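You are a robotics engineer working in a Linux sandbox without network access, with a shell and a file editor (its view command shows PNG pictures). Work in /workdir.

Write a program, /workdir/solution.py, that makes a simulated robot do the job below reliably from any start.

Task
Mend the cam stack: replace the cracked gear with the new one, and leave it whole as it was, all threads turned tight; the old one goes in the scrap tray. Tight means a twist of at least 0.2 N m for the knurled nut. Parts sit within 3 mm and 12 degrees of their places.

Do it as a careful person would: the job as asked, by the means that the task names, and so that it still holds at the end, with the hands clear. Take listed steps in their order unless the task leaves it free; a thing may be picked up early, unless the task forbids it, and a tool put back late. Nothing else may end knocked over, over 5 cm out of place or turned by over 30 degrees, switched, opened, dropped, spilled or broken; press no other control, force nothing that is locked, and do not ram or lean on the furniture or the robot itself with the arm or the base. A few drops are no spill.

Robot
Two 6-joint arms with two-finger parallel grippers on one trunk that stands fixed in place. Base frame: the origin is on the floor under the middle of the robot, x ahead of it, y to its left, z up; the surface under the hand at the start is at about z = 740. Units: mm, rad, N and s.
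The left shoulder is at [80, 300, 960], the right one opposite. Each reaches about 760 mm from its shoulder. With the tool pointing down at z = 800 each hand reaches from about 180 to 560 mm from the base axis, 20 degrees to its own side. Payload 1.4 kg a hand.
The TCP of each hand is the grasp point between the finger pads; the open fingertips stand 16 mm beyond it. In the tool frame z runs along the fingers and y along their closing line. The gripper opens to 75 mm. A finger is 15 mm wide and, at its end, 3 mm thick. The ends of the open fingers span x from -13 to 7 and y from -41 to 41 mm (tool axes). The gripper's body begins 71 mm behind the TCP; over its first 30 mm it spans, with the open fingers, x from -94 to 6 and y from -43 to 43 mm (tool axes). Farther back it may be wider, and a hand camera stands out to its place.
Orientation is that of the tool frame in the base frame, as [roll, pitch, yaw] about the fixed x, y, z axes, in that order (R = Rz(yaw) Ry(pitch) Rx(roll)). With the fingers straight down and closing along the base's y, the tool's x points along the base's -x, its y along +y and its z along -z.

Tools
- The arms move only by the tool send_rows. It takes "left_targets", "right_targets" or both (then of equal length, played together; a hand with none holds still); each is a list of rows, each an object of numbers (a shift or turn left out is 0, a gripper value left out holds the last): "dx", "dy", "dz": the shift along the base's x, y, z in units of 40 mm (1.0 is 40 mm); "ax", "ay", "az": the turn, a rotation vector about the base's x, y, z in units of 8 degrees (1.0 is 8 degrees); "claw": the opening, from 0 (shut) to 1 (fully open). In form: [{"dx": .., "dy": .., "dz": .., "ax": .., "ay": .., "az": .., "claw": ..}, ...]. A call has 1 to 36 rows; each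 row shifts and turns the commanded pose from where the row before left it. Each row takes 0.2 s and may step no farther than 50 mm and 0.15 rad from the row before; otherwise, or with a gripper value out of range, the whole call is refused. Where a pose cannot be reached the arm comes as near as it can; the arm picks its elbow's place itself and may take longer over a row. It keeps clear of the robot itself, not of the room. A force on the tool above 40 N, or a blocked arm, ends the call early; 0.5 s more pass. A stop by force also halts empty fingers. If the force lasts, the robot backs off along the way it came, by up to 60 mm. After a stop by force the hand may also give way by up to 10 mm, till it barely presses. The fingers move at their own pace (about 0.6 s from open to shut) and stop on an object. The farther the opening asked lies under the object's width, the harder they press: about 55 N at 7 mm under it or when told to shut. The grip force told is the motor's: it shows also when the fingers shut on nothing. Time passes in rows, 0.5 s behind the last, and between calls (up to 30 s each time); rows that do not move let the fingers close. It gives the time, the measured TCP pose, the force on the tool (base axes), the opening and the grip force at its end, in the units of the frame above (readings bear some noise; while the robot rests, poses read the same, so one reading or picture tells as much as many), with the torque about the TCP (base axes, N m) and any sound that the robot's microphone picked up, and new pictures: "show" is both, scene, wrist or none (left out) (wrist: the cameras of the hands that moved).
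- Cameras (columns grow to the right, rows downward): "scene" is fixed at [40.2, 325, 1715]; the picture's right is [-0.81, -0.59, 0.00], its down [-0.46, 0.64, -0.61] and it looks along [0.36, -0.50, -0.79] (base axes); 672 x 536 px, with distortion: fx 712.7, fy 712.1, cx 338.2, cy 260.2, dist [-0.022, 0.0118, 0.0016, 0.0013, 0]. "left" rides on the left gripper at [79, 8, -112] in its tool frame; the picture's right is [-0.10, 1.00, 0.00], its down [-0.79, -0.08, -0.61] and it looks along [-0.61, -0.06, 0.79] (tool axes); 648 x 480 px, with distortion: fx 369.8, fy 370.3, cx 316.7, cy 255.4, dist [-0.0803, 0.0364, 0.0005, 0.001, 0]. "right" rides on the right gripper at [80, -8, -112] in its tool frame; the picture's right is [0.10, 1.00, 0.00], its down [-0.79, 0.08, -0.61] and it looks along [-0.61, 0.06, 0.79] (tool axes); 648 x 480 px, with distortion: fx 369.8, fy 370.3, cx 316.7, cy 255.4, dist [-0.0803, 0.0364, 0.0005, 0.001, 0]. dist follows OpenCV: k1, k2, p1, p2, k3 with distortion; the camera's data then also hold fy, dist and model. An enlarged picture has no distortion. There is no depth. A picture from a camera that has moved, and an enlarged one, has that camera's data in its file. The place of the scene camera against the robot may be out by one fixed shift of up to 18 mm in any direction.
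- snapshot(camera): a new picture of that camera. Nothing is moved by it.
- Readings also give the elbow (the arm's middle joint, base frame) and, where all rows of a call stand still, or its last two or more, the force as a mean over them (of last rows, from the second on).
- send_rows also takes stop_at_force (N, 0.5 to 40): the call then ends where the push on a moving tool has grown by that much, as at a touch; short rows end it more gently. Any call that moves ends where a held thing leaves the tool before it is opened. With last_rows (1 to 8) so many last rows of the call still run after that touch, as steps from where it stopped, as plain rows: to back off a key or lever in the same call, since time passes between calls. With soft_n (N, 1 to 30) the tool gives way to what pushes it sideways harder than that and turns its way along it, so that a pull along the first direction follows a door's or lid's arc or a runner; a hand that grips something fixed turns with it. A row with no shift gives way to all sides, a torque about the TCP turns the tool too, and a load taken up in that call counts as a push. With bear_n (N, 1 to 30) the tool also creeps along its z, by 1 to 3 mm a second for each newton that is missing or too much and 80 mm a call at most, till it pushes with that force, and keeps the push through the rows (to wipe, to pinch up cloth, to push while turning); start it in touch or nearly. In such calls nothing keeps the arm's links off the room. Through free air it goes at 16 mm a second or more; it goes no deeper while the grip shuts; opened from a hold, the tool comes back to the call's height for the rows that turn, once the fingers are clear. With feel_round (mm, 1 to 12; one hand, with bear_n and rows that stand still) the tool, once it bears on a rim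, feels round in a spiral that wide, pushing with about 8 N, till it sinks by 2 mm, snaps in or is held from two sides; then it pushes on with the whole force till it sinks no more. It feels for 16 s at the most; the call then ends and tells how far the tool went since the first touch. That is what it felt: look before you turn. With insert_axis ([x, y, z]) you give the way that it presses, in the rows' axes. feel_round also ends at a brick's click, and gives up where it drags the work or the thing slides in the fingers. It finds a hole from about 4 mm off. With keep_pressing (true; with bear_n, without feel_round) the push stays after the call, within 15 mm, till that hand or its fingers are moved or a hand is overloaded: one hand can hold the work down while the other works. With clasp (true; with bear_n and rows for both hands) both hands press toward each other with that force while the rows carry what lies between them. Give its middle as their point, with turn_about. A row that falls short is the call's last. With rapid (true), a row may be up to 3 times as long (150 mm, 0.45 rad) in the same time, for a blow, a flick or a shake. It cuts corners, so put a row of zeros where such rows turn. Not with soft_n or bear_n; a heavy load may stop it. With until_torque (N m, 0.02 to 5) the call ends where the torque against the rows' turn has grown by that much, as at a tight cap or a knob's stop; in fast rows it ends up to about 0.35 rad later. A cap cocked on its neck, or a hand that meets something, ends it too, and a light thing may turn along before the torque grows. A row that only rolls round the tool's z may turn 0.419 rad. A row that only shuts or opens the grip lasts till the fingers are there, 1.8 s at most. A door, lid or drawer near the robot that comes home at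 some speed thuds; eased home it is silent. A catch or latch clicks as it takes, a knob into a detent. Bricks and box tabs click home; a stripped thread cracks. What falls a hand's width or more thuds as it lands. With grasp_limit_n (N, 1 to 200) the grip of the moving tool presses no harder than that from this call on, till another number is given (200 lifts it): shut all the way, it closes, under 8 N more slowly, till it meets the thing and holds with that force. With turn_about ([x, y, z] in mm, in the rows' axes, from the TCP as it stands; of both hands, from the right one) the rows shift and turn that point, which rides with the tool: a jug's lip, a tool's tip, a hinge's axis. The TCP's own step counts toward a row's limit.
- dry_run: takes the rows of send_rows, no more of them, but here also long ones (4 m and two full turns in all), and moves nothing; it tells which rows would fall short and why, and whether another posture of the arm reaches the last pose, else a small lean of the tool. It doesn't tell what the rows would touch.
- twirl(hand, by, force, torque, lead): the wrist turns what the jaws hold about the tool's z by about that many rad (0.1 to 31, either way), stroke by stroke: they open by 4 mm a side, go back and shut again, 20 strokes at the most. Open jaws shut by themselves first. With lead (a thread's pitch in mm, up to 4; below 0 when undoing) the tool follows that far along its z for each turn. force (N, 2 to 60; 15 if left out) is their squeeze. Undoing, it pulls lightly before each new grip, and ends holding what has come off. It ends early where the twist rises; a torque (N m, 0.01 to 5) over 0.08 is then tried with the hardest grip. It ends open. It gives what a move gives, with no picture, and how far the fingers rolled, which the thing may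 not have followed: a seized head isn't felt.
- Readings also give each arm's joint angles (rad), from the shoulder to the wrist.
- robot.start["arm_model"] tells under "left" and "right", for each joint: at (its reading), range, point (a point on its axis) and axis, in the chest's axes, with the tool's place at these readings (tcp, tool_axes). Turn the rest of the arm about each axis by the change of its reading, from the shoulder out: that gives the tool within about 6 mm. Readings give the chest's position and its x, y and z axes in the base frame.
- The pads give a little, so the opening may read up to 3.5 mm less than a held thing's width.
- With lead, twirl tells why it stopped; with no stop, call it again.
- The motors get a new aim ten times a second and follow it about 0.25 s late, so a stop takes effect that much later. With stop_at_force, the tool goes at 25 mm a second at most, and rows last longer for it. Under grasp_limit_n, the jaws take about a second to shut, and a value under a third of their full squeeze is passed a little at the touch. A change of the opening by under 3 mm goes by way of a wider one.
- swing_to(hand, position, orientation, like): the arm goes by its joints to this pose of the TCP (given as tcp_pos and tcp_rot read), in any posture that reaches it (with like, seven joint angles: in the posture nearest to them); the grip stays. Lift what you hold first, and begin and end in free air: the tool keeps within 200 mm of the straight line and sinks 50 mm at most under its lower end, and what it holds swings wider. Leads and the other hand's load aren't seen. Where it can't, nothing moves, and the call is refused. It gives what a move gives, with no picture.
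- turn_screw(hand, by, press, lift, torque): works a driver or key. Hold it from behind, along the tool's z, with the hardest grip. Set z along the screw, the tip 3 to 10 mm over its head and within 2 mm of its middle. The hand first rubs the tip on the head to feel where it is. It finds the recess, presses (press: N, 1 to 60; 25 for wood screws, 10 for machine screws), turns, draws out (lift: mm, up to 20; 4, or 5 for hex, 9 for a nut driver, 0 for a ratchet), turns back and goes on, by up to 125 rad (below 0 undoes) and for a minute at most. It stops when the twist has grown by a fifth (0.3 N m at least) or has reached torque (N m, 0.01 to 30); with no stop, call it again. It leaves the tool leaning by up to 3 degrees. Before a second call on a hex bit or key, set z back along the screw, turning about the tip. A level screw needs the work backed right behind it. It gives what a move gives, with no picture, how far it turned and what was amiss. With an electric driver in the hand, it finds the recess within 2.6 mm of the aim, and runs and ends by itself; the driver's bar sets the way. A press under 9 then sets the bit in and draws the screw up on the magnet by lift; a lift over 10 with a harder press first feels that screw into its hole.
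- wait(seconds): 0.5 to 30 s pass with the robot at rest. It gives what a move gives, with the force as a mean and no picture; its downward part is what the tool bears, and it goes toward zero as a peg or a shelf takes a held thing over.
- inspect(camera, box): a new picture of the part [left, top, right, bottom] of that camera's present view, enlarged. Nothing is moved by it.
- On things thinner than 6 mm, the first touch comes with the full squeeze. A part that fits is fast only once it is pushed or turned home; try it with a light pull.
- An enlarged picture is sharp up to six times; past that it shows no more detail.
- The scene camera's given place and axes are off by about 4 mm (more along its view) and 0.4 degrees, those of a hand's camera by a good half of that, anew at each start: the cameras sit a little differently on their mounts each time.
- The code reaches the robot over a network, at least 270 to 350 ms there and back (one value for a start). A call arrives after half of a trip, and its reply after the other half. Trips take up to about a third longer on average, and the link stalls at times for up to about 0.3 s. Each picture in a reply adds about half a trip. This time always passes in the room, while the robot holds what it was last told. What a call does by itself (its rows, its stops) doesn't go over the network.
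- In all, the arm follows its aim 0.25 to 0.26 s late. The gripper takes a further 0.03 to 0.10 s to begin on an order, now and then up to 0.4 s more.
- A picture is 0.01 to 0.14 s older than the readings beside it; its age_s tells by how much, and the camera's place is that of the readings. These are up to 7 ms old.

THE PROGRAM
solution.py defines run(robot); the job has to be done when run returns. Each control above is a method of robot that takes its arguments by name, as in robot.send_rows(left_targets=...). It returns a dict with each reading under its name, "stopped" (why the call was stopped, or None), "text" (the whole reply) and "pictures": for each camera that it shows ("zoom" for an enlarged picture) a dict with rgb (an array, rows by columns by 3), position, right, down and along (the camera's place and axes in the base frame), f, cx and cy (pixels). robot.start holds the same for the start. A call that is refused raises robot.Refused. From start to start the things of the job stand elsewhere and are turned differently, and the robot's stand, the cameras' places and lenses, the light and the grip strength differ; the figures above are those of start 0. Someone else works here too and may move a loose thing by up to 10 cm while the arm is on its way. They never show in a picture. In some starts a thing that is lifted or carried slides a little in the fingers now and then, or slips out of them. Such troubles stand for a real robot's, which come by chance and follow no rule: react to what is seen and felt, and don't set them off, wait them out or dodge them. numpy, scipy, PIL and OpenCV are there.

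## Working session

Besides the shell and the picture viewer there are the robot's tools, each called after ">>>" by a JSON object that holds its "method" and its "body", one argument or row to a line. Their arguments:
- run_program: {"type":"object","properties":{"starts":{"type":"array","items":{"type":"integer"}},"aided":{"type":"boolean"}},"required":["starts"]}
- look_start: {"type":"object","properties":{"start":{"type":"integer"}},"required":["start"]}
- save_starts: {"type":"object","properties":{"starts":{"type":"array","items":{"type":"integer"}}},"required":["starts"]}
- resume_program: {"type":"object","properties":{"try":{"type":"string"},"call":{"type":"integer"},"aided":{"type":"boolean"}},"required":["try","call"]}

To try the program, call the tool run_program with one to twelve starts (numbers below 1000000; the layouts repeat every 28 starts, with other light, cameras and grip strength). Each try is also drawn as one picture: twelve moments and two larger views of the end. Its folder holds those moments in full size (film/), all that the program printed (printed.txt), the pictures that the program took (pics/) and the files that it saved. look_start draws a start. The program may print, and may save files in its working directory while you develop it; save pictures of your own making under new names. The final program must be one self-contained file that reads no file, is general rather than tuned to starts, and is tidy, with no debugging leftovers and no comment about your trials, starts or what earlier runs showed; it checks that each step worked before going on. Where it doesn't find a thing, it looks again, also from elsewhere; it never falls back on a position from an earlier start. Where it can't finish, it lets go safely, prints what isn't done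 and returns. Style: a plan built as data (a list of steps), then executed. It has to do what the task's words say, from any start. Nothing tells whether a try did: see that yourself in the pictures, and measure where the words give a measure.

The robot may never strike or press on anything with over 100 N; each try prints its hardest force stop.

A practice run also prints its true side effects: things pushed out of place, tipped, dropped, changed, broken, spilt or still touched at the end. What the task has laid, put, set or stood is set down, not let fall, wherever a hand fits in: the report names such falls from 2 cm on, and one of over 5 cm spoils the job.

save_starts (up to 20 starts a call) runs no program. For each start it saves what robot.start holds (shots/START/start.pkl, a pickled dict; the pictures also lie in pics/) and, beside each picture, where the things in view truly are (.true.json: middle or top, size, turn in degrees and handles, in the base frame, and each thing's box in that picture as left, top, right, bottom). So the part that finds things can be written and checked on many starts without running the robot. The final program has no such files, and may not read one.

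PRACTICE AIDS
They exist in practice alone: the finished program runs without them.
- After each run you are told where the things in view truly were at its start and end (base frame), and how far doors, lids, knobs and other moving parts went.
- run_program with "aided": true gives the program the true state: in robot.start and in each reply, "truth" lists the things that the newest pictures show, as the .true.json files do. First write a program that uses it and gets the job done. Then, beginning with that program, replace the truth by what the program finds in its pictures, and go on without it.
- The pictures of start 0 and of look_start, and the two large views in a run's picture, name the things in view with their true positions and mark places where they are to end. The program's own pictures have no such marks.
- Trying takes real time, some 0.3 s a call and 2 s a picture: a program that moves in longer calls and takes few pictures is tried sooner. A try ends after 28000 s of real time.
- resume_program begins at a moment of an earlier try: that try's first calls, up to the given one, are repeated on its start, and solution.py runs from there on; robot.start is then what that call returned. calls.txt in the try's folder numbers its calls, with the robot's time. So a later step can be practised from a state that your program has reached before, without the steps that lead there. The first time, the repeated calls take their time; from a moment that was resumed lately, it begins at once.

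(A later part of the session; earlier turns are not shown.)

```bash
cd /workdir && sed -n '421,900p' src/e_job.py
```

```text
        return self.less_stack(self.sight())

    def set_down(self, T, floor):
        part = self.held
        self.travel(raised(T, 25))
        if self.settle(raised(T, -1), 1.5, 2)[2] < -6:
            raise Trouble(f"the {part.shape.name} meets something")
        self.release()
        part.X = flat(*part.X[:2, 3], floor + part.shape.height, yaw_of(part.X))
        self.check(self.arm.glide(raised(T, 40), 20))
        part.lost = not self.seen_again(self.sight(), part)

    def free_spots(self, taken=()):
        """Places on the mat with room for a part, and for the hand that takes it up again."""
        for x, y in SPOTS:
            if self.room(np.array([(x, y, TABLE)])) > 39 and all(np.hypot(x - u, y - v) > 50 for u, v in taken):
                later = hand_at((x, y, TABLE + 5), HEADING, self.lean)
                if self.arm.reaches(later) and self.room(apply(later, self.outline(OPEN))) > 7:
                    yield x, y

    def park(self):
        """Set the held part down on a free spot of the mat, turned for an easy grip later."""
        wanted = heading_of(inv(self.grip)) if self.held is not self.nut else HEADING
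        taken = []
        for x, y in self.free_spots(taken):
            spot = flat(x, y, TABLE)
            T = self.choose((abs(wrap(h - wanted)), self.held_at(x, y, TABLE, h)) for h in HEADINGS)
            if T is not None:
                if is_free(self.preview(T, NEW_GEAR, spot), spot, 35):
                    return self.set_down(self.held_at(x, y, TABLE, heading_of(T)), TABLE)
                taken.append((x, y))
        raise Trouble("there is no free spot on the mat")

    def into_tray(self):
        """The hand's pose that rests the held part in the tray: in the middle and level, if the arm reaches."""
        options = ((abs(h) + 4 * np.hypot(x, y) + 8 * abs(tilt),
                    self.held_at(*apply(self.tray.X, (x, y, 0))[:2], TRAY_FLOOR, h, tilt))
                   for x in (0, -18, 18) for y in (0, -10, 10) for tilt in (0, 4, 8, 12, -8, -16)
                   for h in range(-60, 91, 15))
        return self.choose(options, self.held.opening)

    def in_tray(self, part):
        inside = TRAY.rim.max(0)[:2] - 20
        return not (part.lost or self.tray.lost) and (abs(apply(inv(self.tray.X), part.X[:3, 3])[:2]) < inside).all()

    def threading_pose(self, foot, yaw=0):
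        """The hand's pose that holds the part on the shaft's axis with its foot at this height."""
        heading = heading_of(inv(self.grip)) if self.held is not self.nut else HEADING
        return self.held_at(0, 0, foot, heading + yaw)

    def grip_suits(self):
        T = self.threading_pose(STUD_TOP + 7)
        return abs(heading_of(T) - HEADING) < 27 and self.arm.reaches(T) and -T[2, 2] > np.cos(rad(25))

    def align(self, foot, yaw=0):
        """Bring the held part over the shaft's axis, by sight."""
        for _ in range(4):
            self.sight_top(self.sight())
            goal = self.threading_pose(foot, yaw)
            if norm(self.arm.miss(goal) * (1, 1, 0.3)) < 0.7 and about(goal, self.arm.tool(), 5, 2):
                break
            self.check(self.arm.glide(goal, 5))
            self.settle(goal, 0.6)

    def sight_top(self, view):
        top = self.top()
        if top:
            self.seen_again(view, top)

    def lower_past(self, edge, foot):
        """Lower the held part's foot past an edge of the shaft. Returns the yaw at which it went."""
        part = self.held
        for yaw in (0, 0, 7, -7, 0, 14, -14) if edge == KEY_TOP else (0,) * 6:
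            if self.settle(self.threading_pose(foot, yaw), 1.5, 2, 5)[2] > -3:
                return yaw
            view = self.arm.view()
            self.sight_base(view.without(self.arm.tool() @ self.grip, [part.shape.body]))
            X = self.arm.tool() @ self.grip
            if abs(X[2, 3] - part.shape.height - edge) < 2.5:
                X = self.measure(view, part.shape, raised(X, edge + part.shape.height - X[2, 3]), (3, 3, 0.3, 0.02, 0.02, 1))
                self.grip = self.grip if X is None else inv(self.arm.tool()) @ X
            self.settle(self.threading_pose(edge + 4), 1)
            self.align(edge + 3)
        self.draw_off()
        self.park()
        raise Trouble(f"the {part.shape.name} does not go onto the shaft")

    # ------------------------------------------------------------ turning the nut

    def sweep(self):
        """The lean, and the first and last heading, of the widest stroke about the stud."""
        runs = []
        for lean in (8, 11, 5, 14):
            free = "".join("x" if all(self.arm.reaches(hand_at((0, 0, z), h, lean)) for z in (861, 879)) else " " for h in HEADINGS)
            run = max(free.split(" "), key=len)
            first = HEADINGS[free.index(run)]
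            runs.append((min(len(run), 34), -abs(lean - 8), lean, first, first + 5 * len(run) - 5))
        return max(runs)[2:]

    def close_on_nut(self, heading, lean, force):
        """Turn the open hand back to this heading, look at the nut and grip it."""
        arm, nut = self.arm, self.nut

        def grasp(heading, above=0):
            return hand_at((0, 0, nut.X[2, 3] - nut.depth + above), heading, lean)

        if norm(arm.miss(grasp(heading_of(arm.tool())))) < 14:
            headings = np.linspace(heading_of(arm.tool()), heading, 11)
            self.check(arm.send([nut.opening, *(arm.reading(grasp(h, 3)) for h in headings)], rapid=True))
        else:
            self.travel(grasp(heading, nut.depth + 12), nut.opening)
        if not self.seen_again(self.sight(), nut):
            raise Trouble("the nut is not to be seen")
        self.settle(grasp(heading), 1.5, 2)
        self.check(arm.shut(force))
        if abs(arm.gap - 25) > 4:
            raise Trouble("the fingers missed the nut")

    def stroke(self, first, last, lean, push, **options):
        """Turn the gripped nut from one heading to the other, following its thread."""
        arm = self.arm
        height = tip_height(arm.tool()) - push
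        headings = np.linspace(first, last, int(abs(last - first) / (20 if options.get("rapid") else 8)) + 2)[1:]
        return arm.send([arm.reading(hand_at((0, 0, height + PITCH * (h - first) / 360), h, lean)) for h in headings], **options)

    # ------------------------------------------------------------ the steps

    def make_room(self):
        """The other hand only has to keep out of the way."""
        robot = self.arm.robot
        shift = (IDLE_PLACE - robot.start[IDLE_HAND + "_tcp_pos"]) / 40 / 10
        reply = robot.send_rows(**{IDLE_HAND + "_targets": [dict(zip(("dx", "dy", "dz"), shift.tolist()))] * 10})
        if norm(IDLE_PLACE - reply[IDLE_HAND + "_tcp_pos"]) > 50:
            print("The idle hand did not get all the way aside.")

    def survey(self):
        """Find the stack, and learn the arm's errors from several sides of it."""
        arm = self.arm
        for place in (None, (-60, 0), (-60, -120), (-60, 120), (-160, 0)):
            if place:
                self.travel(hand_at((*place, 960), 0, 15))
            if self.sight_base(arm.view(), 200):
                break
        else:
            raise Trouble("the stack is nowhere to be seen")
        sightings = 0
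        for x, y, z, heading, lean in ((-70, 0, 940, 0, 5), (-20, 20, 905, -45, 10), (-10, -20, 905, 70, 8), (0, 0, 900, 110, 10)):
            self.travel(hand_at((x, y, z), heading, lean))
            view = arm.view()
            sightings += bool(self.sight_base(view, 40)) + bool(self.sight_base(view))
            self.seen(view, self.nut, [flat(0, 0, self.nut.seat)], THREADED)
        if sightings < 5:
            raise Trouble("the stack's base is not to be seen")
        self.lean = next((lean for lean in (10, 13, 16) if arm.reaches(hand_at((0, 0, 892), HEADING, lean - 1))), 19)

    def unscrew(self):
        arm, nut = self.arm, self.nut
        lean, first, last = self.sweep()
        for _ in range(40):
            seated = nut.X[2, 3] < nut.seat + 1
            self.close_on_nut(first, lean, 35 if seated else 15)
            grip = inv(arm.tool()) @ nut.X
            self.stroke(first, last, lean, -1, **({"until_torque": 1.5} if seated else {"rapid": True}))
            nut.X = raised(nut.X, PITCH * (heading_of(arm.tool()) - first) / 360)
            if nut.X[2, 3] > THREAD_TOP + NUT.height - 2.5:
                before = arm.tool()
                arm.glide(raised(before, 8), 5)
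                if arm.tool()[2, 3] > before[2, 3] + 3.5 and arm.gap > 20:
                    self.held, self.grip = nut, grip
                    return self.draw_off()
                arm.glide(before, 8)
        raise Trouble("the nut does not come off")

    def set_aside(self, part):
        self.take(part)
        self.park()

    def scrap(self, part):
        tray = self.tray
        if not self.held and self.in_tray(part):
            return
        self.take(part)
        for _ in range(4):
            if tray.lost:
                self.find(tray)
            X, T = tray.X, self.into_tray()
            if T is None:
                self.park()
                raise Trouble("the tray is out of reach")
            tray.lost = not self.seen_again(self.preview(T, TRAY, X), tray)
            T = self.into_tray()
            if T is not None and not tray.lost and about(X, tray.X, 10, 20):
                self.set_down(T, TRAY_FLOOR)
                break
        if self.held or not self.in_tray(part):
            raise Trouble(f"the {part.shape.name} is not in the tray")

    def fit(self, part):
        """Thread a part onto the shaft and lower it to its seat; the nut, to the start of the thread."""
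        seat = THREAD_TOP if part is self.nut else part.seat - part.shape.height
        for _ in range(4):
            self.take(part)
            if self.grip_suits():
                break
            self.park()
        else:
            raise Trouble(f"no grip on the {part.shape.name} suits the shaft")
        self.travel(self.threading_pose(STUD_TOP + 9))
        self.align(STUD_TOP + 4)
        yaw = 0
        for edge in (STUD_TOP, SHOULDER, KEY_TOP):
            if edge > seat:
                yaw = self.lower_past(edge, max(edge - 6, seat))
        self.settle(spare_stud(self.threading_pose(seat - 1, yaw)), 1.5, 2)
        self.release()
        self.check(self.arm.glide(raised(self.arm.tool(), 14)))
        part.X = flat(0, 0, seat + part.shape.height)
        if not self.seen(self.sight(), part, [part.X], CLIMBING) or abs(part.X[2, 3] - part.shape.height - seat) > 2:
            part.lost = True
            raise Trouble(f"the {part.shape.name} is not on its seat")

    def tighten(self):
        """Spin the nut down with a light grip; near the plate, turn it by feel till it stands fast."""
        arm, nut = self.arm, self.nut
        lean, last, first = self.sweep()
        for _ in range(30):
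            near = nut.X[2, 3] < nut.seat + 1.5
            self.close_on_nut(first, lean, HARDEST if near else 12)
            self.stroke(first, last + 10, lean, 2, **({"until_torque": 0.2} if near else {"rapid": True}))
            while near and arm.gap > 20 and heading_of(arm.tool()) > last:
                if arm.twist > TIGHT and not arm.send([]) and arm.twist > TIGHT:
                    return self.check(arm.send([nut.opening]))
                heading = heading_of(arm.tool())
                self.stroke(heading, heading - 6, lean, 0)
            nut.X = raised(nut.X, PITCH * (heading_of(arm.tool()) - first) / 360)
        raise Trouble("the nut does not get tight")

    def straighten(self):
        """The nut can drag the top cams round against the key. If so, turn them back and tighten again."""
        arm, cam = self.arm, self.cams[-1]
        grasp = hand_at((0, 0, cam.seat - cam.depth), HEADING, self.lean)
        for _ in range(4):
            self.travel(raised(grasp, 22), cam.opening)
            view = self.sight().without(WORLD, [apply(flat(0, 0, p.seat), p.shape.body) for p in (self.plate, self.nut)])
            guess, _ = spot_part(view, cam.shape, flat(0, 0, cam.seat), 4, 24)
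            fit = fit_part(view, cam.shape, flat(0, 0, cam.seat, yaw_of(guess)))
            if fit.count < 55:
                raise Trouble("the top cam is not to be seen")
            if abs(yaw_of(fit.X)) < 8.5:
                return
            self.settle(flat(0, 0, 0, yaw_of(fit.X)) @ grasp, 1.3, 5)
            self.check(arm.shut(SQUEEZE))
            self.check(arm.send([arm.reading(flat(0, 0, 0, -share * yaw_of(fit.X)) @ arm.tool()) for share in (0.4, 0.8, 1.15)]))
            self.check(arm.send([cam.opening]))
            self.check(arm.glide(raised(grasp, 45)))
            self.tighten()
        raise Trouble("the top cam stays askew")

    def withdraw(self):
        self.travel(hand_at((-150, -60, 930), 0, self.lean), OPEN)

    def recover(self):
        """After a trouble: empty fingers open, so that nothing is dragged along."""
        if not self.held:
            self.arm.send([68])


def plan(job):
    """The steps in their order: (what it does, the method, its arguments)."""
    return [("move the other hand aside", job.make_room),
            ("find the stack", job.survey),
            ("find the new gear", job.find, job.new),
            ("find the scrap tray", job.find, job.tray),
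            ("unscrew the nut", job.unscrew),
            ("set the nut aside", job.set_aside, job.nut),
            ("set the pressure plate aside", job.set_aside, job.plate),
            *((f"set cam {k + 1} aside", job.set_aside, cam) for k, cam in reversed(list(enumerate(job.cams)))),
            ("scrap the cracked gear", job.scrap, job.old),
            ("fit the new gear", job.fit, job.new),
            *((f"fit cam {k + 1}", job.fit, cam) for k, cam in enumerate(job.cams)),
            ("fit the pressure plate", job.fit, job.plate),
            ("put the nut on", job.fit, job.nut),
            ("tighten the nut", job.tighten),
            ("straighten the cams", job.straighten),
            ("clear the hand", job.withdraw)]


def attempt(job, name, step, *arguments):
    for _ in range(8):
        try:
            step(*arguments)
            return True
        except Trouble as trouble:
            print(f"{name}: {trouble}")
            job.recover()
    return False


def run(robot):
    job = Job(robot)
    steps = plan(job)
    for k, step in enumerate(steps):
        if not attempt(job, *step):
            if job.held:
                attempt(job, "let go", job.park)
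            attempt(job, *steps[-1])
            print("Not done:", "; ".join(name for name, *_ in steps[k:]))
            return
    print("The cam stack is mended.")
```

```bash
cd /workdir && cat dev/st.py && cat dev/harness.py && cat mk.sh && ls dev && ls runs | tail -30
```

```text
exec(open('/workdir/dev/lib.py').read().replace('os.path.abspath(__file__)',"'/workdir/dev/lib.py'"))
import io,zlib,base64
SHAPES = {s.name: s for s in (*CAMS, OLD_GEAR, NEW_GEAR, PLATE, NUT, TRAY)}
def state(run,k):
    l=[x for x in open('/workdir/runs/%s/state.txt'%run) if x.startswith('%d '%k)][-1].split()[2]
    class U(pickle.Unpickler):
        def persistent_load(s, n): return None if n == 'robot' else SHAPES.get(n) or globals()[n]
    return U(io.BytesIO(zlib.decompress(base64.b64decode(l)))).load()[0]
def hh(T): return 'tip %s h %.1f lean %.1f' % (apply(T, TIP).round(1), heading_of(T), np.degrees(np.arccos(-T[2, 2])))


# ================================================================ dev harness
import pickle, time, io, base64, sys, types, traceback, contextlib, zlib
np.set_printoptions(precision=2, suppress=True, linewidth=220)
LOG = []
DEV = dict(truth=None, c=None, pic=0, t0=time.time(), time=0)
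SHAPES = {s.name: s for s in (*CAMS, OLD_GEAR, NEW_GEAR, PLATE, NUT, TRAY)}
def _e(X): return '%s %s' % (X[:3, 3].round(1), Rotation.from_matrix(X[:3, :3]).as_euler('xyz', degrees=True).round(1))
def _h(T): return 'tip %s h %.1f lean %.1f' % (apply(T, TIP).round(1), heading_of(T), np.degrees(np.arccos(-T[2, 2])))
class Rec:
    def __init__(s, robot):
        s.r = robot; s.start = robot.start; s.Refused = robot.Refused; s._log('start', {}, robot.start)
    def _log(s, name, kw, r):
        d = {k: v for k, v in r.items() if k != 'pictures' and not k.startswith('left_')}
        d['pictures'] = {c: {k: v for k, v in p.items() if k != 'rgb'} for c, p in r.get('pictures', {}).items()}
        for c, p in r.get('pictures', {}).items():
            if c == HAND or c == 'zoom': cv2.imwrite('i%04d.png' % len(LOG), p['rgb'][:, :, ::-1]); DEV['pic'] = len(LOG)
        if r.get('truth'): DEV['truth'] = r['truth']
        DEV['time'] = r.get('time', DEV['time'])
        if DEV['c'] is None and r.get('truth'):
            DEV['c'] = np.array([t for t in r['truth'] if t['name'] == 'cracked gear'][0]['centre']) * [1, 1, 0]
        LOG.append(dict(name=name, kw=kw, r=d, wall=time.time()))
        if 'out of reach' in r.get('text', ''): print('!!!!! OUT OF REACH', r['text'][:300])
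    def __getattr__(s, name):
        def f(**kw):
            r = getattr(s.r, name)(**kw); s._log(name, kw, r); return r
        return f
def _wrap(owner, name, after):
    f = getattr(owner, name) if isinstance(owner, type) else owner[name]
    def g(*a, **k):
        r = f(*a, **k); after(r, *a, **k); return r
    setattr(owner, name, g) if isinstance(owner, type) else owner.__setitem__(name, g)
def _send(r, arm, way, **o):
    gap = next((w for w in way if np.isscalar(w)), None)
    x = LOG[-1]['r']
    print('  %d t%.0f send n%d %s %s -> %s lead %s gap %.1f F %s Mz %.2f %s' % (len(LOG) - 1, DEV['time'], len(LOG[-1]['kw'].get(HAND + '_targets', [])), '' if gap is None else 'claw %.0f' % gap, o or '', _h(arm.tool()),
          (arm.aim[:3, 3] - arm.read[:3, 3]).round(1), arm.gap, np.round(x[HAND + '_ft_force']), arm.twist, r or ''))
_wrap(Arm, 'send', _send)
def _view(r, arm):
    LOG[-1]['cam'] = r.T; LOG[-1]['tool'] = arm.tool(); LOG[-1]['gap'] = arm.gap; LOG[-1]['balance'] = arm.balance; print('  %d look' % (len(LOG) - 1))
_wrap(Arm, 'view', _view)
_learn = Arm.learn
def learn(arm, view, fit, X, spread, trusted=False):
    a = arm.tool(); y = offset(X, fit.X); _learn(arm, view, fit, X, spread, trusted); b = arm.tool()
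    print('       learn%s y %s %s n %d share %.2f tip moved %s %s' % (' base' if trusted else '', y[:3].round(1), np.degrees(y[3:5]).round(1), fit.count, fit.share, (apply(b, TIP) - apply(a, TIP)).round(1), 'REJECTED' if np.allclose(a, b, atol=1e-9) else ''))
Arm.learn = learn
def _spot(r, view, shape, X, reach, turned): DEV['spot'] = r[1]; reach >= 40 and print('     wide', shape.name, _e(r[0]), '%.2f' % r[1])
_wrap(globals(), 'spot_part', _spot)
def _fit(r, *a): DEV['fit'] = r
_wrap(globals(), 'fit_part', _fit)
def _base(r, *a): (r.count > 10 and (r.count <= 25 or r.share <= .45)) and print('       weak base', r.count, '%.2f' % r.share)
_wrap(globals(), 'fit_base', _base)
_wrap(globals(), 'spot_base', lambda r, *a: print('     spot base', r[0][:2, 3], '%.2f' % r[1]))
def _lies(r, *a):
    t = [t for t in DEV['truth'] or [] if t['name'] == 'knurled nut']; LOG[-1]['lies'] = a[1]
    print('     lies', *('%.2f tilt %.0f az %.0f;' % (s, tilt_of(X), np.degrees(np.arctan2(X[1, 2], X[0, 2]))) for s, X in sorted(r, key=lambda o: -o[0])[:4]), 'up %.2f down %.2f' % (r[0][0], r[1][0]),
          t and DEV['c'] is not None and 'TRUE tilt %s off %s' % (t[0]['tilt'], (apply(max(r, key=lambda o: o[0])[1], (0, 0, -7.5)) + DEV['c'] - t[0]['centre']).round(1)))
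_wrap(globals(), 'lies_of_nut', _lies)
_wrap(globals(), 'spot_nut', lambda r, *a: print('     wide nut', r[0][:2, 3], '%.2f' % r[1]))
_wrap(globals(), 'is_free', lambda r, v, X, R: print('     free', X[:2, 3], r))
def _truth(shape, X):
    if not DEV['truth'] or DEV['c'] is None: return ''
    name = 'pattern cam' if shape in CAMS else 'scrap' if shape is TRAY else shape.name
    ts = [t for t in DEV['truth'] if t['name'] == name]
    if not ts: return ''
    if shape is TRAY: return 'TRUE off %s yaw %.0f' % ((X[:2, 3] - ts[0]['top'][:2] + DEV['c'][:2]).round(1), wrap(2 * (yaw_of(X) - ts[0]['yaw'])) / 2)
    m = apply(X, (0, 0, -shape.height / 2)) + DEV['c']; t = min(ts, key=lambda t: norm(m - t['centre']))
    return 'TRUE off %s yaw %.0f tilt %s' % ((m - t['centre']).round(1), wrap(yaw_of(X) - t['yaw'] - 90), t['tilt'])
def _measure(r, job, view, shape, X, spread, *a):
    f = DEV.pop('fit', None); LOG[-1].setdefault('measures', []).append((shape.name, X, spread, a, r))
    kind = {HELD: 'held', RESTING: 'rest', THREADED: 'thr', CLIMBING: 'climb'}.get(tuple(spread), 'other')
    print('     %s %s spot %.2f %s %s' % (shape.name, kind, DEV['spot'], '' if f is None else 'n %d share %.2f' % (f.count, f.share), 'NONE at ' + _e(X) if r is None else _e(r) + ' d ' + str((r[:3, 3] - X[:3, 3]).round(1)) + ' ' + _truth(shape, r)))
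_wrap(Job, 'measure', _measure)
class _P(pickle.Pickler):
    def persistent_id(s, o):
        if isinstance(o, Shape): return o.name
        if isinstance(o, Rec): return 'robot'
        if isinstance(o, type) and o.__name__ in ('Job', 'Arm', 'Part', 'Links'): return o.__name__
    def reducer_override(s, o):
        if isinstance(o, (Job, Arm, Part, Links)): return object.__new__, (type(o),), o.__dict__
        return NotImplemented
def _dump(job, k):
    b = io.BytesIO(); _P(b, 2).dump((job, k, DEV['c']))
    print(k, len(LOG) - 1, base64.b64encode(zlib.compress(b.getvalue())).decode(), file=open('state.txt', 'a'))
def _load(robot):
    class U(pickle.Unpickler):
        def persistent_load(s, n): return robot if n == 'robot' else SHAPES.get(n) or globals()[n]
    return U(io.BytesIO(zlib.decompress(base64.b64decode(STATE)))).load()
_attempt, _run, _plan, _Job = attempt, run, plan, Job
def _tr():
    t = DEV['truth'] or []
    xs = sorted([x for x in t if x['name'] in ('knurled nut', 'pressure plate', 'pattern cam', 'new gear', 'cracked gear') and norm(np.array(x['centre'][:2]) - DEV['c'][:2]) < 10], key=lambda x: -x['centre'][2])
    return ' '.join('%d' % x['yaw'] for x in xs) + ' xyz ' + ' '.join('%d,%d,%d' % tuple(np.array(x['centre']) - DEV['c']) for x in xs[:4])
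_wrap(Job, 'stroke', lambda r, *a, **k: print('     S', _tr()))
_wrap(Job, 'straighten', lambda r, *a, **k: print('STRAIGHT', _tr()))
_wrap(Job, 'tighten', lambda r, *a, **k: print('TIGHT', _tr()))
def attempt(job, name, step, *a):
    names = [s[0] for s in _plan(job)]; k = names.index(name) if name in names else -1
    print('=== %d %s  call %d t %.0f wall %.0f' % (k, name, len(LOG) - 1, DEV['time'], time.time() - DEV['t0'])); _dump(job, k); pickle.dump(LOG, open('log.pkl', 'wb'))
    if k == STOP: raise SystemExit
    return _attempt(job, name, step, *a)
def run(robot):
    global Job, plan
    with open('out.txt', 'w', buffering=1) as fh, contextlib.redirect_stdout(fh):
        try:
            robot = Rec(robot)
            if STATE:
                job, k, DEV['c'] = _load(robot)
                for step in _plan(job)[k:]:
                    if not attempt(job, *step): print('FAILED'); break
            else: _run(robot)
        except SystemExit: pass
        except Exception: traceback.print_exc(file=fh)
        print('END t %.0f wall %.0f' % (DEV['time'], time.time() - DEV['t0'])); pickle.dump(LOG, open('log.pkl', 'wb'))
    for l in open('out.txt'):
        if not l.startswith((' ', '===')): print(l.rstrip())
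#!/bin/bash
# mk.sh final | mk.sh STOP [run step]
cd /workdir
if [ "$1" = final ]; then cat src/*.py > solution.py; exit; fi
(cat src/*.py dev/harness.py; echo "STOP=${1:-99}"
if [ -n "$2" ]; then l=$(grep -a "^$3 " runs/$2/state.txt | tail -1); echo "STATE='$(echo $l | cut -d' ' -f3)'"; echo "resume at log index $(echo $l | cut -d' ' -f2)" >&2; else echo "STATE=None"; fi; [ -f dev/extra.py ] && cat dev/extra.py ) > solution.py
python3 -m py_compile solution.py
arm0.py
cal.py
harness.py
kin.py
lib.py
p1.py
p2.py
p3.py
p4.py
p5.py
p6.py
probe_base.py
st.py
state.py
vis.py
018_start55
019_start48
020_start48
021_start48
022_start57
022_start58
022_start60
022_start63
022_start64
022_start65
022_start68
022_start69
022_start73
022_start76
022_start77
022_start78
023_start77
024_start78
025_start100
025_start102
025_start103
025_start107
025_start84
025_start87
025_start89
025_start90
025_start94
025_start95
025_start98
025_start99
```

```bash
cd /workdir && head -c 9000 runs/025_start90/out.txt
```

```text
=== 0 move the other hand aside  call 0 t 0 wall 0
=== 1 find the stack  call 1 t 3 wall 2
  2 look
     spot base [18. 26.] 0.49
       learn base y [18.6 25.8  6.9] [ 1.2 -1. ] n 95 share 0.83 tip moved [-11.8 -26.6  -2.6] 
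  3 t6 send n7   -> tip [-69.5  -2.9 943.5] h -0.3 lean 4.7 lead [ 1.3  0.3 -3.5] gap 75.1 F [-2. -1. -1.] Mz 0.04 
  4 t7 send n2   -> tip [-69.4  -0.5 938.9] h -0.3 lean 5.1 lead [-0.5  0.  -1.1] gap 75.1 F [1. 0. 1.] Mz -0.01 
  5 look
     spot base [-4.  2.] 0.43
       learn base y [ 0.9  2.4 -1.5] [ 0.6 -0.7] n 127 share 0.78 tip moved [ 1.4 -1.8  2.2] 
       learn base y [ 0.1 -0.1 -0.1] [ 0.3 -0. ] n 133 share 0.90 tip moved [0.  0.3 0.1] 
       learn y [ 3.3 -0.8 -3.8] [2.1 1.3] n 269 share 0.72 tip moved [-0.2  1.3  0.1] 
     knurled nut thr spot 0.64 n 269 share 0.72 [ -0.1   0.  872.5] [ 0.1  0.1 -1.1] d [-0.1  0.  -0. ] TRUE off [-0.1  0.  -0. ] yaw -1 tilt 0
  6 t10 send n9   -> tip [-22.9  22.4 906.5] h -44.3 lean 10.0 lead [ 1.3  0.2 -1.5] gap 75.1 F [-6. -3. -2.] Mz -0.05 
  7 t11 send n2   -> tip [-20.5  19.9 904.6] h -44.8 lean 9.8 lead [ 1.  -0.2 -1.1] gap 75.1 F [-1. -1. -1.] Mz 0.00 
  8 look
     spot base [-2.  2.] 0.33
       learn base y [-0.2  1.5  0.4] [0.2 0.2] n 122 share 0.76 tip moved [ 0.2 -1.2 -0.3] 
       learn base y [-0.1  0.   0.1] [0.1 0.2] n 119 share 0.89 tip moved [-0. -0. -0.] 
       learn y [ 3.2 -1.8 -4.9] [1.  1.8] n 282 share 0.76 tip moved [-0.3 -0.4  0.8] 
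     knurled nut thr spot 0.67 n 282 share 0.76 [ -0.1   0.3 872.3] [ 0.2  0.2 -0.3] d [-0.1  0.3 -0.2] TRUE off [-0.1  0.4 -0.2] yaw -0 tilt 0
  9 t16 send n18   -> tip [-10.9 -18.8 903.3] h 69.9 lean 7.7 lead [ 0.8 -0.9  1.8] gap 75.1 F [1. 1. 0.] Mz -0.02 
  10 t17 send n2   -> tip [-10.8 -19.6 904.6] h 69.8 lean 7.7 lead [ 1.9 -1.1  3.7] gap 75.1 F [-1. -0. -0.] Mz -0.02 
  11 look
     spot base [0. 0.] 0.37
       learn base y [0.1 1.  0.9] [0.4 0.1] n 111 share 0.71 tip moved [ 0.1 -0.5 -0.5] 
       learn base y [-0.  -0.1  0.2] [0.2 0.3] n 99 share 0.80 tip moved [-0.   0.1 -0. ] 
       learn y [ 1.7  2.3 -5. ] [-0.   0.7] n 287 share 0.77 tip moved [-0.5  0.5  0.9] 
     knurled nut thr spot 0.66 n 287 share 0.77 [  0.2  -0.4 872.3] [-0.   0.  -0.5] d [ 0.2 -0.4 -0.2] TRUE off [ 0.2 -0.4 -0.2] yaw -0 tilt 0
  12 t20 send n8   -> tip [  2.8  -5.5 900.9] h 109.0 lean 9.8 lead [-1.2  3.  -0.9] gap 75.1 F [3. 2. 1.] Mz -0.01 
  13 t22 send n2   -> tip [ -1.    0.7 900.1] h 110.4 lean 10.2 lead [-0.2  2.3 -1. ] gap 75.1 F [-0. -1.  0.] Mz 0.01 
  14 look
     spot base [2. 2.] 0.21
       learn base y [0.  0.5 0.2] [-0.5 -0.1] n 71 share 0.68 tip moved [ 0.  -0.1 -0.2] 
       learn base y [ 0.   0.6 -0.2] [-0.7  0. ] n 56 share 0.81 tip moved [ 0. -0. -0.] 
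       learn y [ 0.   1.5 -3.5] [-0.5  0.1] n 315 share 0.82 tip moved [-0.4  0.2  0.7] 
     knurled nut thr spot 0.81 n 315 share 0.82 [  0.4  -0.2 872.3] [-0.1 -0.   0.2] d [ 0.4 -0.2 -0.2] TRUE off [ 0.4 -0.2 -0.2] yaw 0 tilt 0
=== 2 find the new gear  call 14 t 22 wall 34
  15 look
       learn base y [0.  0.7 0.2] [-0.8  0.1] n 57 share 0.81 tip moved [-0.   0.  -0.1] 
     wide new gear [-96.1  87.2 756. ] [ 0.  0. 12.] 0.85
  16 t28 send n17   -> tip [-71.6  88.8 872.2] h 0.3 lean 9.7 lead [-0.4  0.5  1.8] gap 75.1 F [1. 1. 1.] Mz 0.04 
  17 t30 send n4   -> tip [-73.6  89.4 805.2] h -0.1 lean 9.9 lead [ 0.1 -0.5 -0.9] gap 75.1 F [ 0. -0. -0.] Mz -0.04 
  18 look
       learn base y [-1.1  2.2  2.5] [0.2 0.2] n 119 share 0.88 tip moved [ 0.3 -1.9 -1.9] 
       learn y [-2.   1.4 -0.5] [ 0.  -0.3] n 356 share 0.82 tip moved [-0.   0.   0.1] 
     new gear rest spot 0.88 n 356 share 0.82 [-98.4  88.5 756. ] [ 0.  -0.1  3. ] d [-2.3  1.3 -0. ] TRUE off [-0.4  0.5 -0. ] yaw -0 tilt 0
=== 3 find the scrap tray  call 18 t 30 wall 47
  19 look
       learn base y [-0.8  0.4  0.6] [-0.1  0.2] n 127 share 0.90 tip moved [ 0.1 -0.3 -0.3] 
     wide scrap tray [122.7  85.9 762. ] [  0.   0. -60.] 0.72
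  20 t35 send n6   -> tip [ 77.1  91.1 859.3] h -0.4 lean 32.9 lead [ 3.7 -1.7 -1.5] gap 75.1 F [-2. -2.  1.] Mz 0.03 
  21 t36 send n2   -> tip [ 82.9  85.6 856.6] h 0.5 lean 33.0 lead [ 2.4 -1.4 -1.2] gap 75.1 F [-2. -1. -1.] Mz 0.03 
  22 look
     scrap tray rest spot 0.60  [125.2  86.4 762. ] [  0.   0. -63.] d [2.4 0.5 0. ] TRUE off [-0.8  1.4] yaw 0
=== 4 unscrew the nut  call 22 t 36 wall 59
  23 t42 send n15   -> tip [ -0.2   0.5 895.5] h -84.2 lean 8.3 lead [ 0.2 -0.6  2.8] gap 75.1 F [-1. -1. -1.] Mz 0.04 
  24 t43 send n2 claw 41  -> tip [ -0.    0.1 895.6] h -84.5 lean 8.3 lead [-0.  -0.2  2.7] gap 40.9 F [ 1.  2. -0.] Mz 0.01 
  25 t44 send n2   -> tip [ -0.    0.3 884.6] h -84.8 lean 7.9 lead [ 1.  -0.1  2.5] gap 40.9 F [3. 1. 0.] Mz 0.03 
  26 look
       learn base y [0.  0.2 3.1] [-3.6 -0.2] n 67 share 0.79 tip moved [ 0.3 -0.8 -1.4] 
       learn y [ 0.6 -1.8 -4.3] [ 0.9 -0.2] n 291 share 0.78 tip moved [-0.2  0.1  0.1] 
     knurled nut climb spot 0.59 n 291 share 0.78 [  0.1  -0.  870.6] [ 0.4 -0.1 -0.4] d [ 0.1 -0.  -1.7] TRUE off [ 0.1  0.  -1.9] yaw -0 tilt 0
  27 t47 send n5   -> tip [ -0.8  -1.4 861. ] h -85.4 lean 8.1 lead [ 1.9  0.  -1.8] gap 40.9 F [-4. -2. -0.] Mz -0.01 
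  28 t48 send n2   -> tip [  1.2  -0.2 862. ] h -85.2 lean 8.0 lead [ 1.2  1.2 -0.6] gap 40.9 F [ 1.  2. -0.] Mz -0.01 
  29 t50 send n3 claw 0 {'grasp_limit_n': 35} -> tip [  0.3  -0.5 861.6] h -85.2 lean 8.0 lead [1.6 0.7 1. ] gap 24.5 F [-1. -1.  0.] Mz -0.01 
  30 t57 send n30  {'until_torque': 1.5} -> tip [ -0.7  -0.7 862.8] h 144.5 lean 8.0 lead [0.7 0.8 0.8] gap 24.6 F [2. 2. 3.] Mz -0.07 
     S 133 -78 -81 -81 -81 -89 -89 -89 -89 xyz 0,0,865 0,0,854 0,-1,845 0,0,835
  31 t60 send n13 claw 41 {'rapid': True} -> tip [ -1.3   0.7 862.7] h -84.3 lean 8.3 lead [ 1.3 -1.1  2.7] gap 41.3 F [2. 1. 0.] Mz 0.00 
  32 look
       learn base y [-0.3 -0.2  5.2] [-6.4 -0.3] n 70 share 0.78 tip moved [ 0.2  0.1 -0.7] 
       learn y [-0.2  0.5  0. ] [1.1 0.4] n 279 share 0.85 tip moved [ 0.1 -0.2 -0. ] 
     knurled nut climb spot 0.71 n 279 share 0.85 [ -0.    0.  871.1] [0.5 0.2 6.8] d [-0.   0.  -0.3] TRUE off [-0.   0.1 -1.4] yaw 144 tilt 0
  33 t63 send n3 claw 0 {'grasp_limit_n': 35} -> tip [  0.3   0.5 861.5] h -84.4 lean 8.3 lead [-0.4 -0.   1. ] gap 24.9 F [ 1.  2. -1.] Mz -0.03 
  34 t70 send n30  {'until_torque': 1.5} -> tip [  0.1  -1.7 862.8] h 144.2 lean 8.0 lead [-0.5  1.7  0.7] gap 24.8 F [-2. -0.  1.] Mz -0.05 
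     S 2 -78 -81 -81 -81 -89 -89 -89 -89 xyz 0,0,866 0,0,854 0,-1,845 0,0,835
  35 t74 send n13 claw 41 {'rapid': True} -> tip [ -1.5  -0.3 862.6] h -84.8 lean 8.1 lead [1.1 0.4 3.3] gap 40.7 F [2. 1. 0.] Mz -0.01 
  36 look
       learn base y [0.1 0.2 5.1] [-6.4 -0.2] n 70 share 0.78 tip moved [ 0.1 -0.  -0.7] 
       learn y [-0.   0.9  0.2] [ 1.2 -0.2] n 247 share 0.79 tip moved [-0.1 -0.3 -0.2] 
     knurled nut climb spot 0.66 n 247 share 0.79 [  0.    0.  871.3] [ 0.5 -0.   2. ] d [ 0.   0.  -0.5] TRUE off [ 0.   0.1 -2.2] yaw -90 tilt 0
  37 t76 send n2   -> tip [  0.6   0.3 863.1] h -84.9 lean 8.0 lead [3.1 0.8 4.1] gap 40.7 F [-1. -0.  0.] Mz 0.05 
  38 t78 send n3 claw 0 {'grasp_limit_n': 35} -> tip [  0.    0.2 861.8] h -84.8 lean 8.0 lead [ 1.4 -0.2  1.6] gap 24.6 F [-0.  0.  0.] Mz -0.03 
  39 t84 send n30  {'until_torque': 1.5} -> tip [ -0.2  -1.  864. ] h 144.5 lean 8.0 lead [0.5 0.5 0.1] gap 24.6 F [3. 2. 2.] Mz -0.02 
     S -129 -78 -81 -81 -81 -89 -89 -89 -89 xyz 0,0,867 0,0,854 0,-1,845 0,0,835
  40 t88 send n13 claw 41 {'rapid': True} -> tip [ -1.1   0.1 862.6] h -84.3 lean 8.2 lead [0.4 0.8 3.6] gap 40.8 F [ 2.  1. -0.] Mz 0.03 
  41 look
       learn base y [-0.1  0.2  4.8] [-6.3 -0.3] n 69 share 0.77 tip moved [ 0.1 -0.  -0.6] 
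       learn y [-0.   0.  -0.5] [0.9 0.1] n 320 share 0.82 tip moved [ 0. -0. -0.] 
     knurled nut climb spot 0.75 n 320 share 0.82 [ -0.    0.  871.6] [ 0.5  0.1 -3.5] d [-0.   0.  -0.5] TRUE off [-0.   0.1 -2.9] yaw 36 tilt 0
  42 t90 send n2   -> tip [  1.4   0.7 863.7] h -84.9 lean 7.9 lead [2.3 0.  3.7] gap 40.8 F [2. 1. 1.] Mz 0.00 
  43 t91 send n2   -> tip [ -1.6  -1.1 862.4] h -85.1 lean 8.3 lead [ 0.9 -0.4 -1.3] gap 40.8 F [1. 0. 0.] Mz -0.03 
  44 t93 send n3 claw 0 {'grasp_limit_n': 35} -> tip [ -0.2  -1.2 861.1] h -85.1 lean 8.3 lead [-0.3  0.4  1.8] gap 24.4 F [ 0.  1. -0.] Mz -0.02 
  45 t100 send n30  {'until_torque': 1.5} -> tip [ -1.5  -1.4 862.4] h 144.3 lean 8.4 lead [1.9 0.3 0.9] gap 24.4 F [-1. -1. -0.] Mz -0.02 
     S 101 -78 -81 -81 -81 -89 -89 -89 -89 xyz 0,0,868 0,0,854 0,-1,845 0,0,835
  46 t104 send n13 claw 41 {'rapid': True} -> tip [ -1.5   1.1 862.9] h -84.2 lean 8.1 lead [ 1.1 -0.8  3.5] gap 41.3 F [-4. -2. -1.] Mz 0.07 
  47 look
       learn base y [-0.4 -0.1  4.5] [-6.8 -0.3] n 74 share 0.80 tip moved [ 0.2  0.1 -0.6] 
       learn y [-0.3  0.4  0.2] [0.8 0.3] n 346 share 0.86 tip moved [ 0.1 -0.1 -0. ] 
     knurled nut climb spot 0.76 n 346 share 0.86 [ -0.    0.  872.2] [ 0.5  0.1 -7.6] d [-0.   0.  -0.1] TRUE off [-0.   0.1 -3.3] yaw 161 tilt 0
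```

```bash
cd /workdir && cat > t50.py <<'E'
import re,glob,numpy as np
rows=[]
for f in sorted(glob.glob('runs/02[25]_*/out.txt')):
    step=-1;h=None
    for l in open(f):
        if l.startswith('==='): step=int(l.split()[1])
        m=re.search(r'tip \[(.*?)\] h (\S+) lean (\S+)',l)
        if m and 'send' in l: h=float(m.group(2)); tip=np.array(m.group(1).split(),float)
        m=re.search(r'learn base y \[(.*?)\] \[(.*?)\] n (\d+) share (\S+) tip moved \[(.*?)\]',l)
        if m and step>1:
            y=np.array(m.group(1).split(),float);t=np.array(m.group(2).split(),float);mv=np.array(m.group(5).split(),float)
            rows.append((f.split('/')[1],step,h,*tip,*y,np.hypot(*t),int(m.group(3)),float(m.group(4)),*mv))
a=np.array([r[1:] for r in rows])
print(len(a))
tilt=a[:,8]
print('tilt pct',np.percentile(tilt,[50,80,90,95,98,99,99.9]).round(1))
for lo,hi in ((0,1),(1,2),(2,3),(3,5),(5,99)):
    s=(tilt>=lo)&(tilt<hi); print(lo,hi,s.sum(),'n',np.median(a[s,9]),'moved rms',np.sqrt((a[s,11:14]**2).mean(0)).round(2),'steps',np.unique(a[s,0],return_counts=True) if lo>=2 else '')
import collections
print(collections.Counter((r[0],r[1],round(r[2]/10)*10) for r in rows if r[9]>3).most_common(40))
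E
python3 t50.py
```

```text
2564
tilt pct [0.4 0.7 1.1 3.7 5.1 6.1 6.8]
0 1 2249 n 97.0 moved rms [0.42 0.55 0.39] steps 
1 2 147 n 70.0 moved rms [0.78 0.96 0.69] steps 
2 3 29 n 87.0 moved rms [0.51 0.4  0.45] steps (array([ 2.,  3.,  4.,  9., 10., 11., 13., 14., 16., 17., 19.]), array([ 1,  1, 17,  1,  1,  1,  3,  1,  1,  1,  1]))
3 5 84 n 70.0 moved rms [0.37 0.37 0.44] steps (array([ 2.,  3.,  4.,  5.,  7., 10., 11., 14., 23.]), array([ 2,  1, 74,  1,  1,  1,  1,  2,  1]))
5 99 55 n 72.0 moved rms [0.45 0.36 0.5 ] steps (array([ 2.,  3.,  4., 14.]), array([ 1,  1, 52,  1]))
[(('025_start90', 4, -80), 80), (('022_start58', 4, -80), 9), (('022_start64', 4, -80), 8), (('022_start60', 4, -80), 6), (('022_start63', 4, -80), 4), (('025_start103', 4, -90), 3), (('025_start89', 4, -80), 3), (('022_start73', 4, -80), 2), (('025_start100', 4, -80), 2), (('025_start107', 4, -80), 2), (('025_start98', 4, -80), 2), (('022_start57', 2, -20), 1), (('022_start57', 11, -40), 1), (('022_start57', 14, 30), 1), (('022_start58', 4, -90), 1), (('022_start60', 5, -30), 1), (('022_start65', 4, -80), 1), (('022_start65', 23, 140), 1), (('022_start68', 4, -80), 1), (('022_start69', 4, -90), 1), (('022_start76', 4, -80), 1), (('025_start107', 14, -80), 1), (('025_start107', 14, -30), 1), (('025_start87', 2, 0), 1), (('025_start87', 3, 0), 1), (('025_start90', 7, -40), 1), (('025_start95', 2, 0), 1), (('025_start95', 3, 0), 1), (('025_start95', 10, -40), 1)]
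```

```bash
cd /workdir && sed -n 1,60p dev/lib.py; cat t45.py | head -40
```

```text
import glob,os
_d=os.path.dirname(os.path.abspath(__file__))
for _f in sorted(glob.glob(_d+'/../src/*.py')): exec(compile(open(_f).read(),_f,'exec'),globals())
np.set_printoptions(precision=2,suppress=True,linewidth=200)
def draw(view,X,edges,img=None,col=(255,0,255),k=2):
    if img is None: img=cv2.resize(np.nan_to_num(view.rgb).clip(0,255).astype(np.uint8),None,fx=k,fy=k,interpolation=cv2.INTER_CUBIC)
    P,D=edges(view.eye(X))
    for u in (view.pixels(X,P)+.5)*k-.5:
        if 0<=u[0]<img.shape[1]-1 and 0<=u[1]<img.shape[0]-1: img[int(round(u[1])),int(round(u[0]))]=col
    return img
def save(name,ims,nc):
    h=max(i.shape[0] for i in ims); w=max(i.shape[1] for i in ims); M=np.zeros((h*((len(ims)+nc-1)//nc),w*nc,3),np.uint8)
    for k,i in enumerate(ims): M[h*(k//nc):h*(k//nc)+i.shape[0],w*(k%nc):w*(k%nc)+i.shape[1]]=i
    cv2.imwrite(name,M[:,:,::-1])
import pickle
def logof(run): return pickle.load(open(_d+'/../runs/%s/log.pkl'%run,'rb'))
def viewof(run,k,L=None,bare=False):
    L=L or logof(run); e=L[k]; p=dict(e['r']['pictures'][HAND]); p['rgb']=cv2.imread(_d+'/../runs/%s/i%04d.png'%(run,k))[:,:,::-1]
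    v=View(p,e['balance']); v.T=e['cam'].copy()
    if bare: return v
    pieces=[np.r_[a,b] for cuts in fingers(e['gap']) for a,b in zip(cuts,cuts[1:])]
    return v.without(e['tool'],[*pieces,box((-100,12),(-70,70),(UNDERSIDE+1,-90))])
def crop(view,X,edges,half=80,k=4,col=(255,0,255),more=()):
    im=draw(view,X,edges,None,col,k)
    for X2,e2,c2 in more: im=draw(view,X2,e2,im,c2,k)
    u=view.pixels(X,np.zeros((1,3)))[0].round().astype(int); im=np.pad(im,((half*k,)*2,(half*k,)*2,(0,0)))
    return im[u[1]*k:(u[1]+2*half)*k,u[0]*k:(u[0]+2*half)*k]
import re,glob,sys,numpy as np
np.set_printoptions(precision=2,suppress=True,linewidth=200)
R={}
for f in sorted(sum((glob.glob('runs/%s_start*/out.txt'%a) for a in sys.argv[1:]),[])):
    ls=open(f).read().split('\n'); gap=0; step=''
    for i,l in enumerate(ls):
        if l.startswith('==='): step=l.split()[2]
        m=re.search(r' gap (\S+) F',l)
        if m: gap=float(m[1])
        m=re.search(r'^     (\w.*?) (thr|climb|rest|held) spot (\S+) (n (\d+) share (\S+))? ?(NONE)?',l)
        if not m: continue
        y=re.search(r'learn y \[(.*?)\]',ls[i-1]); y=np.array(y[1].split(),float) if y else np.full(3,np.nan)
        key=(m[2],'cam' if 'cam' in m[1] else m[1],'open' if gap>58 or ('cam' not in m[1] and 'gear' not in m[1] and gap>38) else 'shut',step if m[2] in('thr','climb') else '')
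        R.setdefault(key,[]).append((float(m[3]),np.hypot(*y[:2]),abs(y[2]),bool(m[7]),float(m[6] or 0)))
for k in sorted(R):
    a=np.array(R[k]); ok=a[a[:,3]==0]
    if len(ok): print(k,len(a),'none',int(a[:,3].sum()),'score',np.percentile(ok[:,0],[0,5,50]),'share',np.percentile(ok[:,4],[0,5,50]),'xy',np.nanpercentile(ok[:,1],[50,95,100]) if k[0]!='held' and 'tray' not in k[1] else '','z',np.nanpercentile(ok[:,2],[50,95,100]) if k[0]!='held' and 'tray' not in k[1] else '')
```

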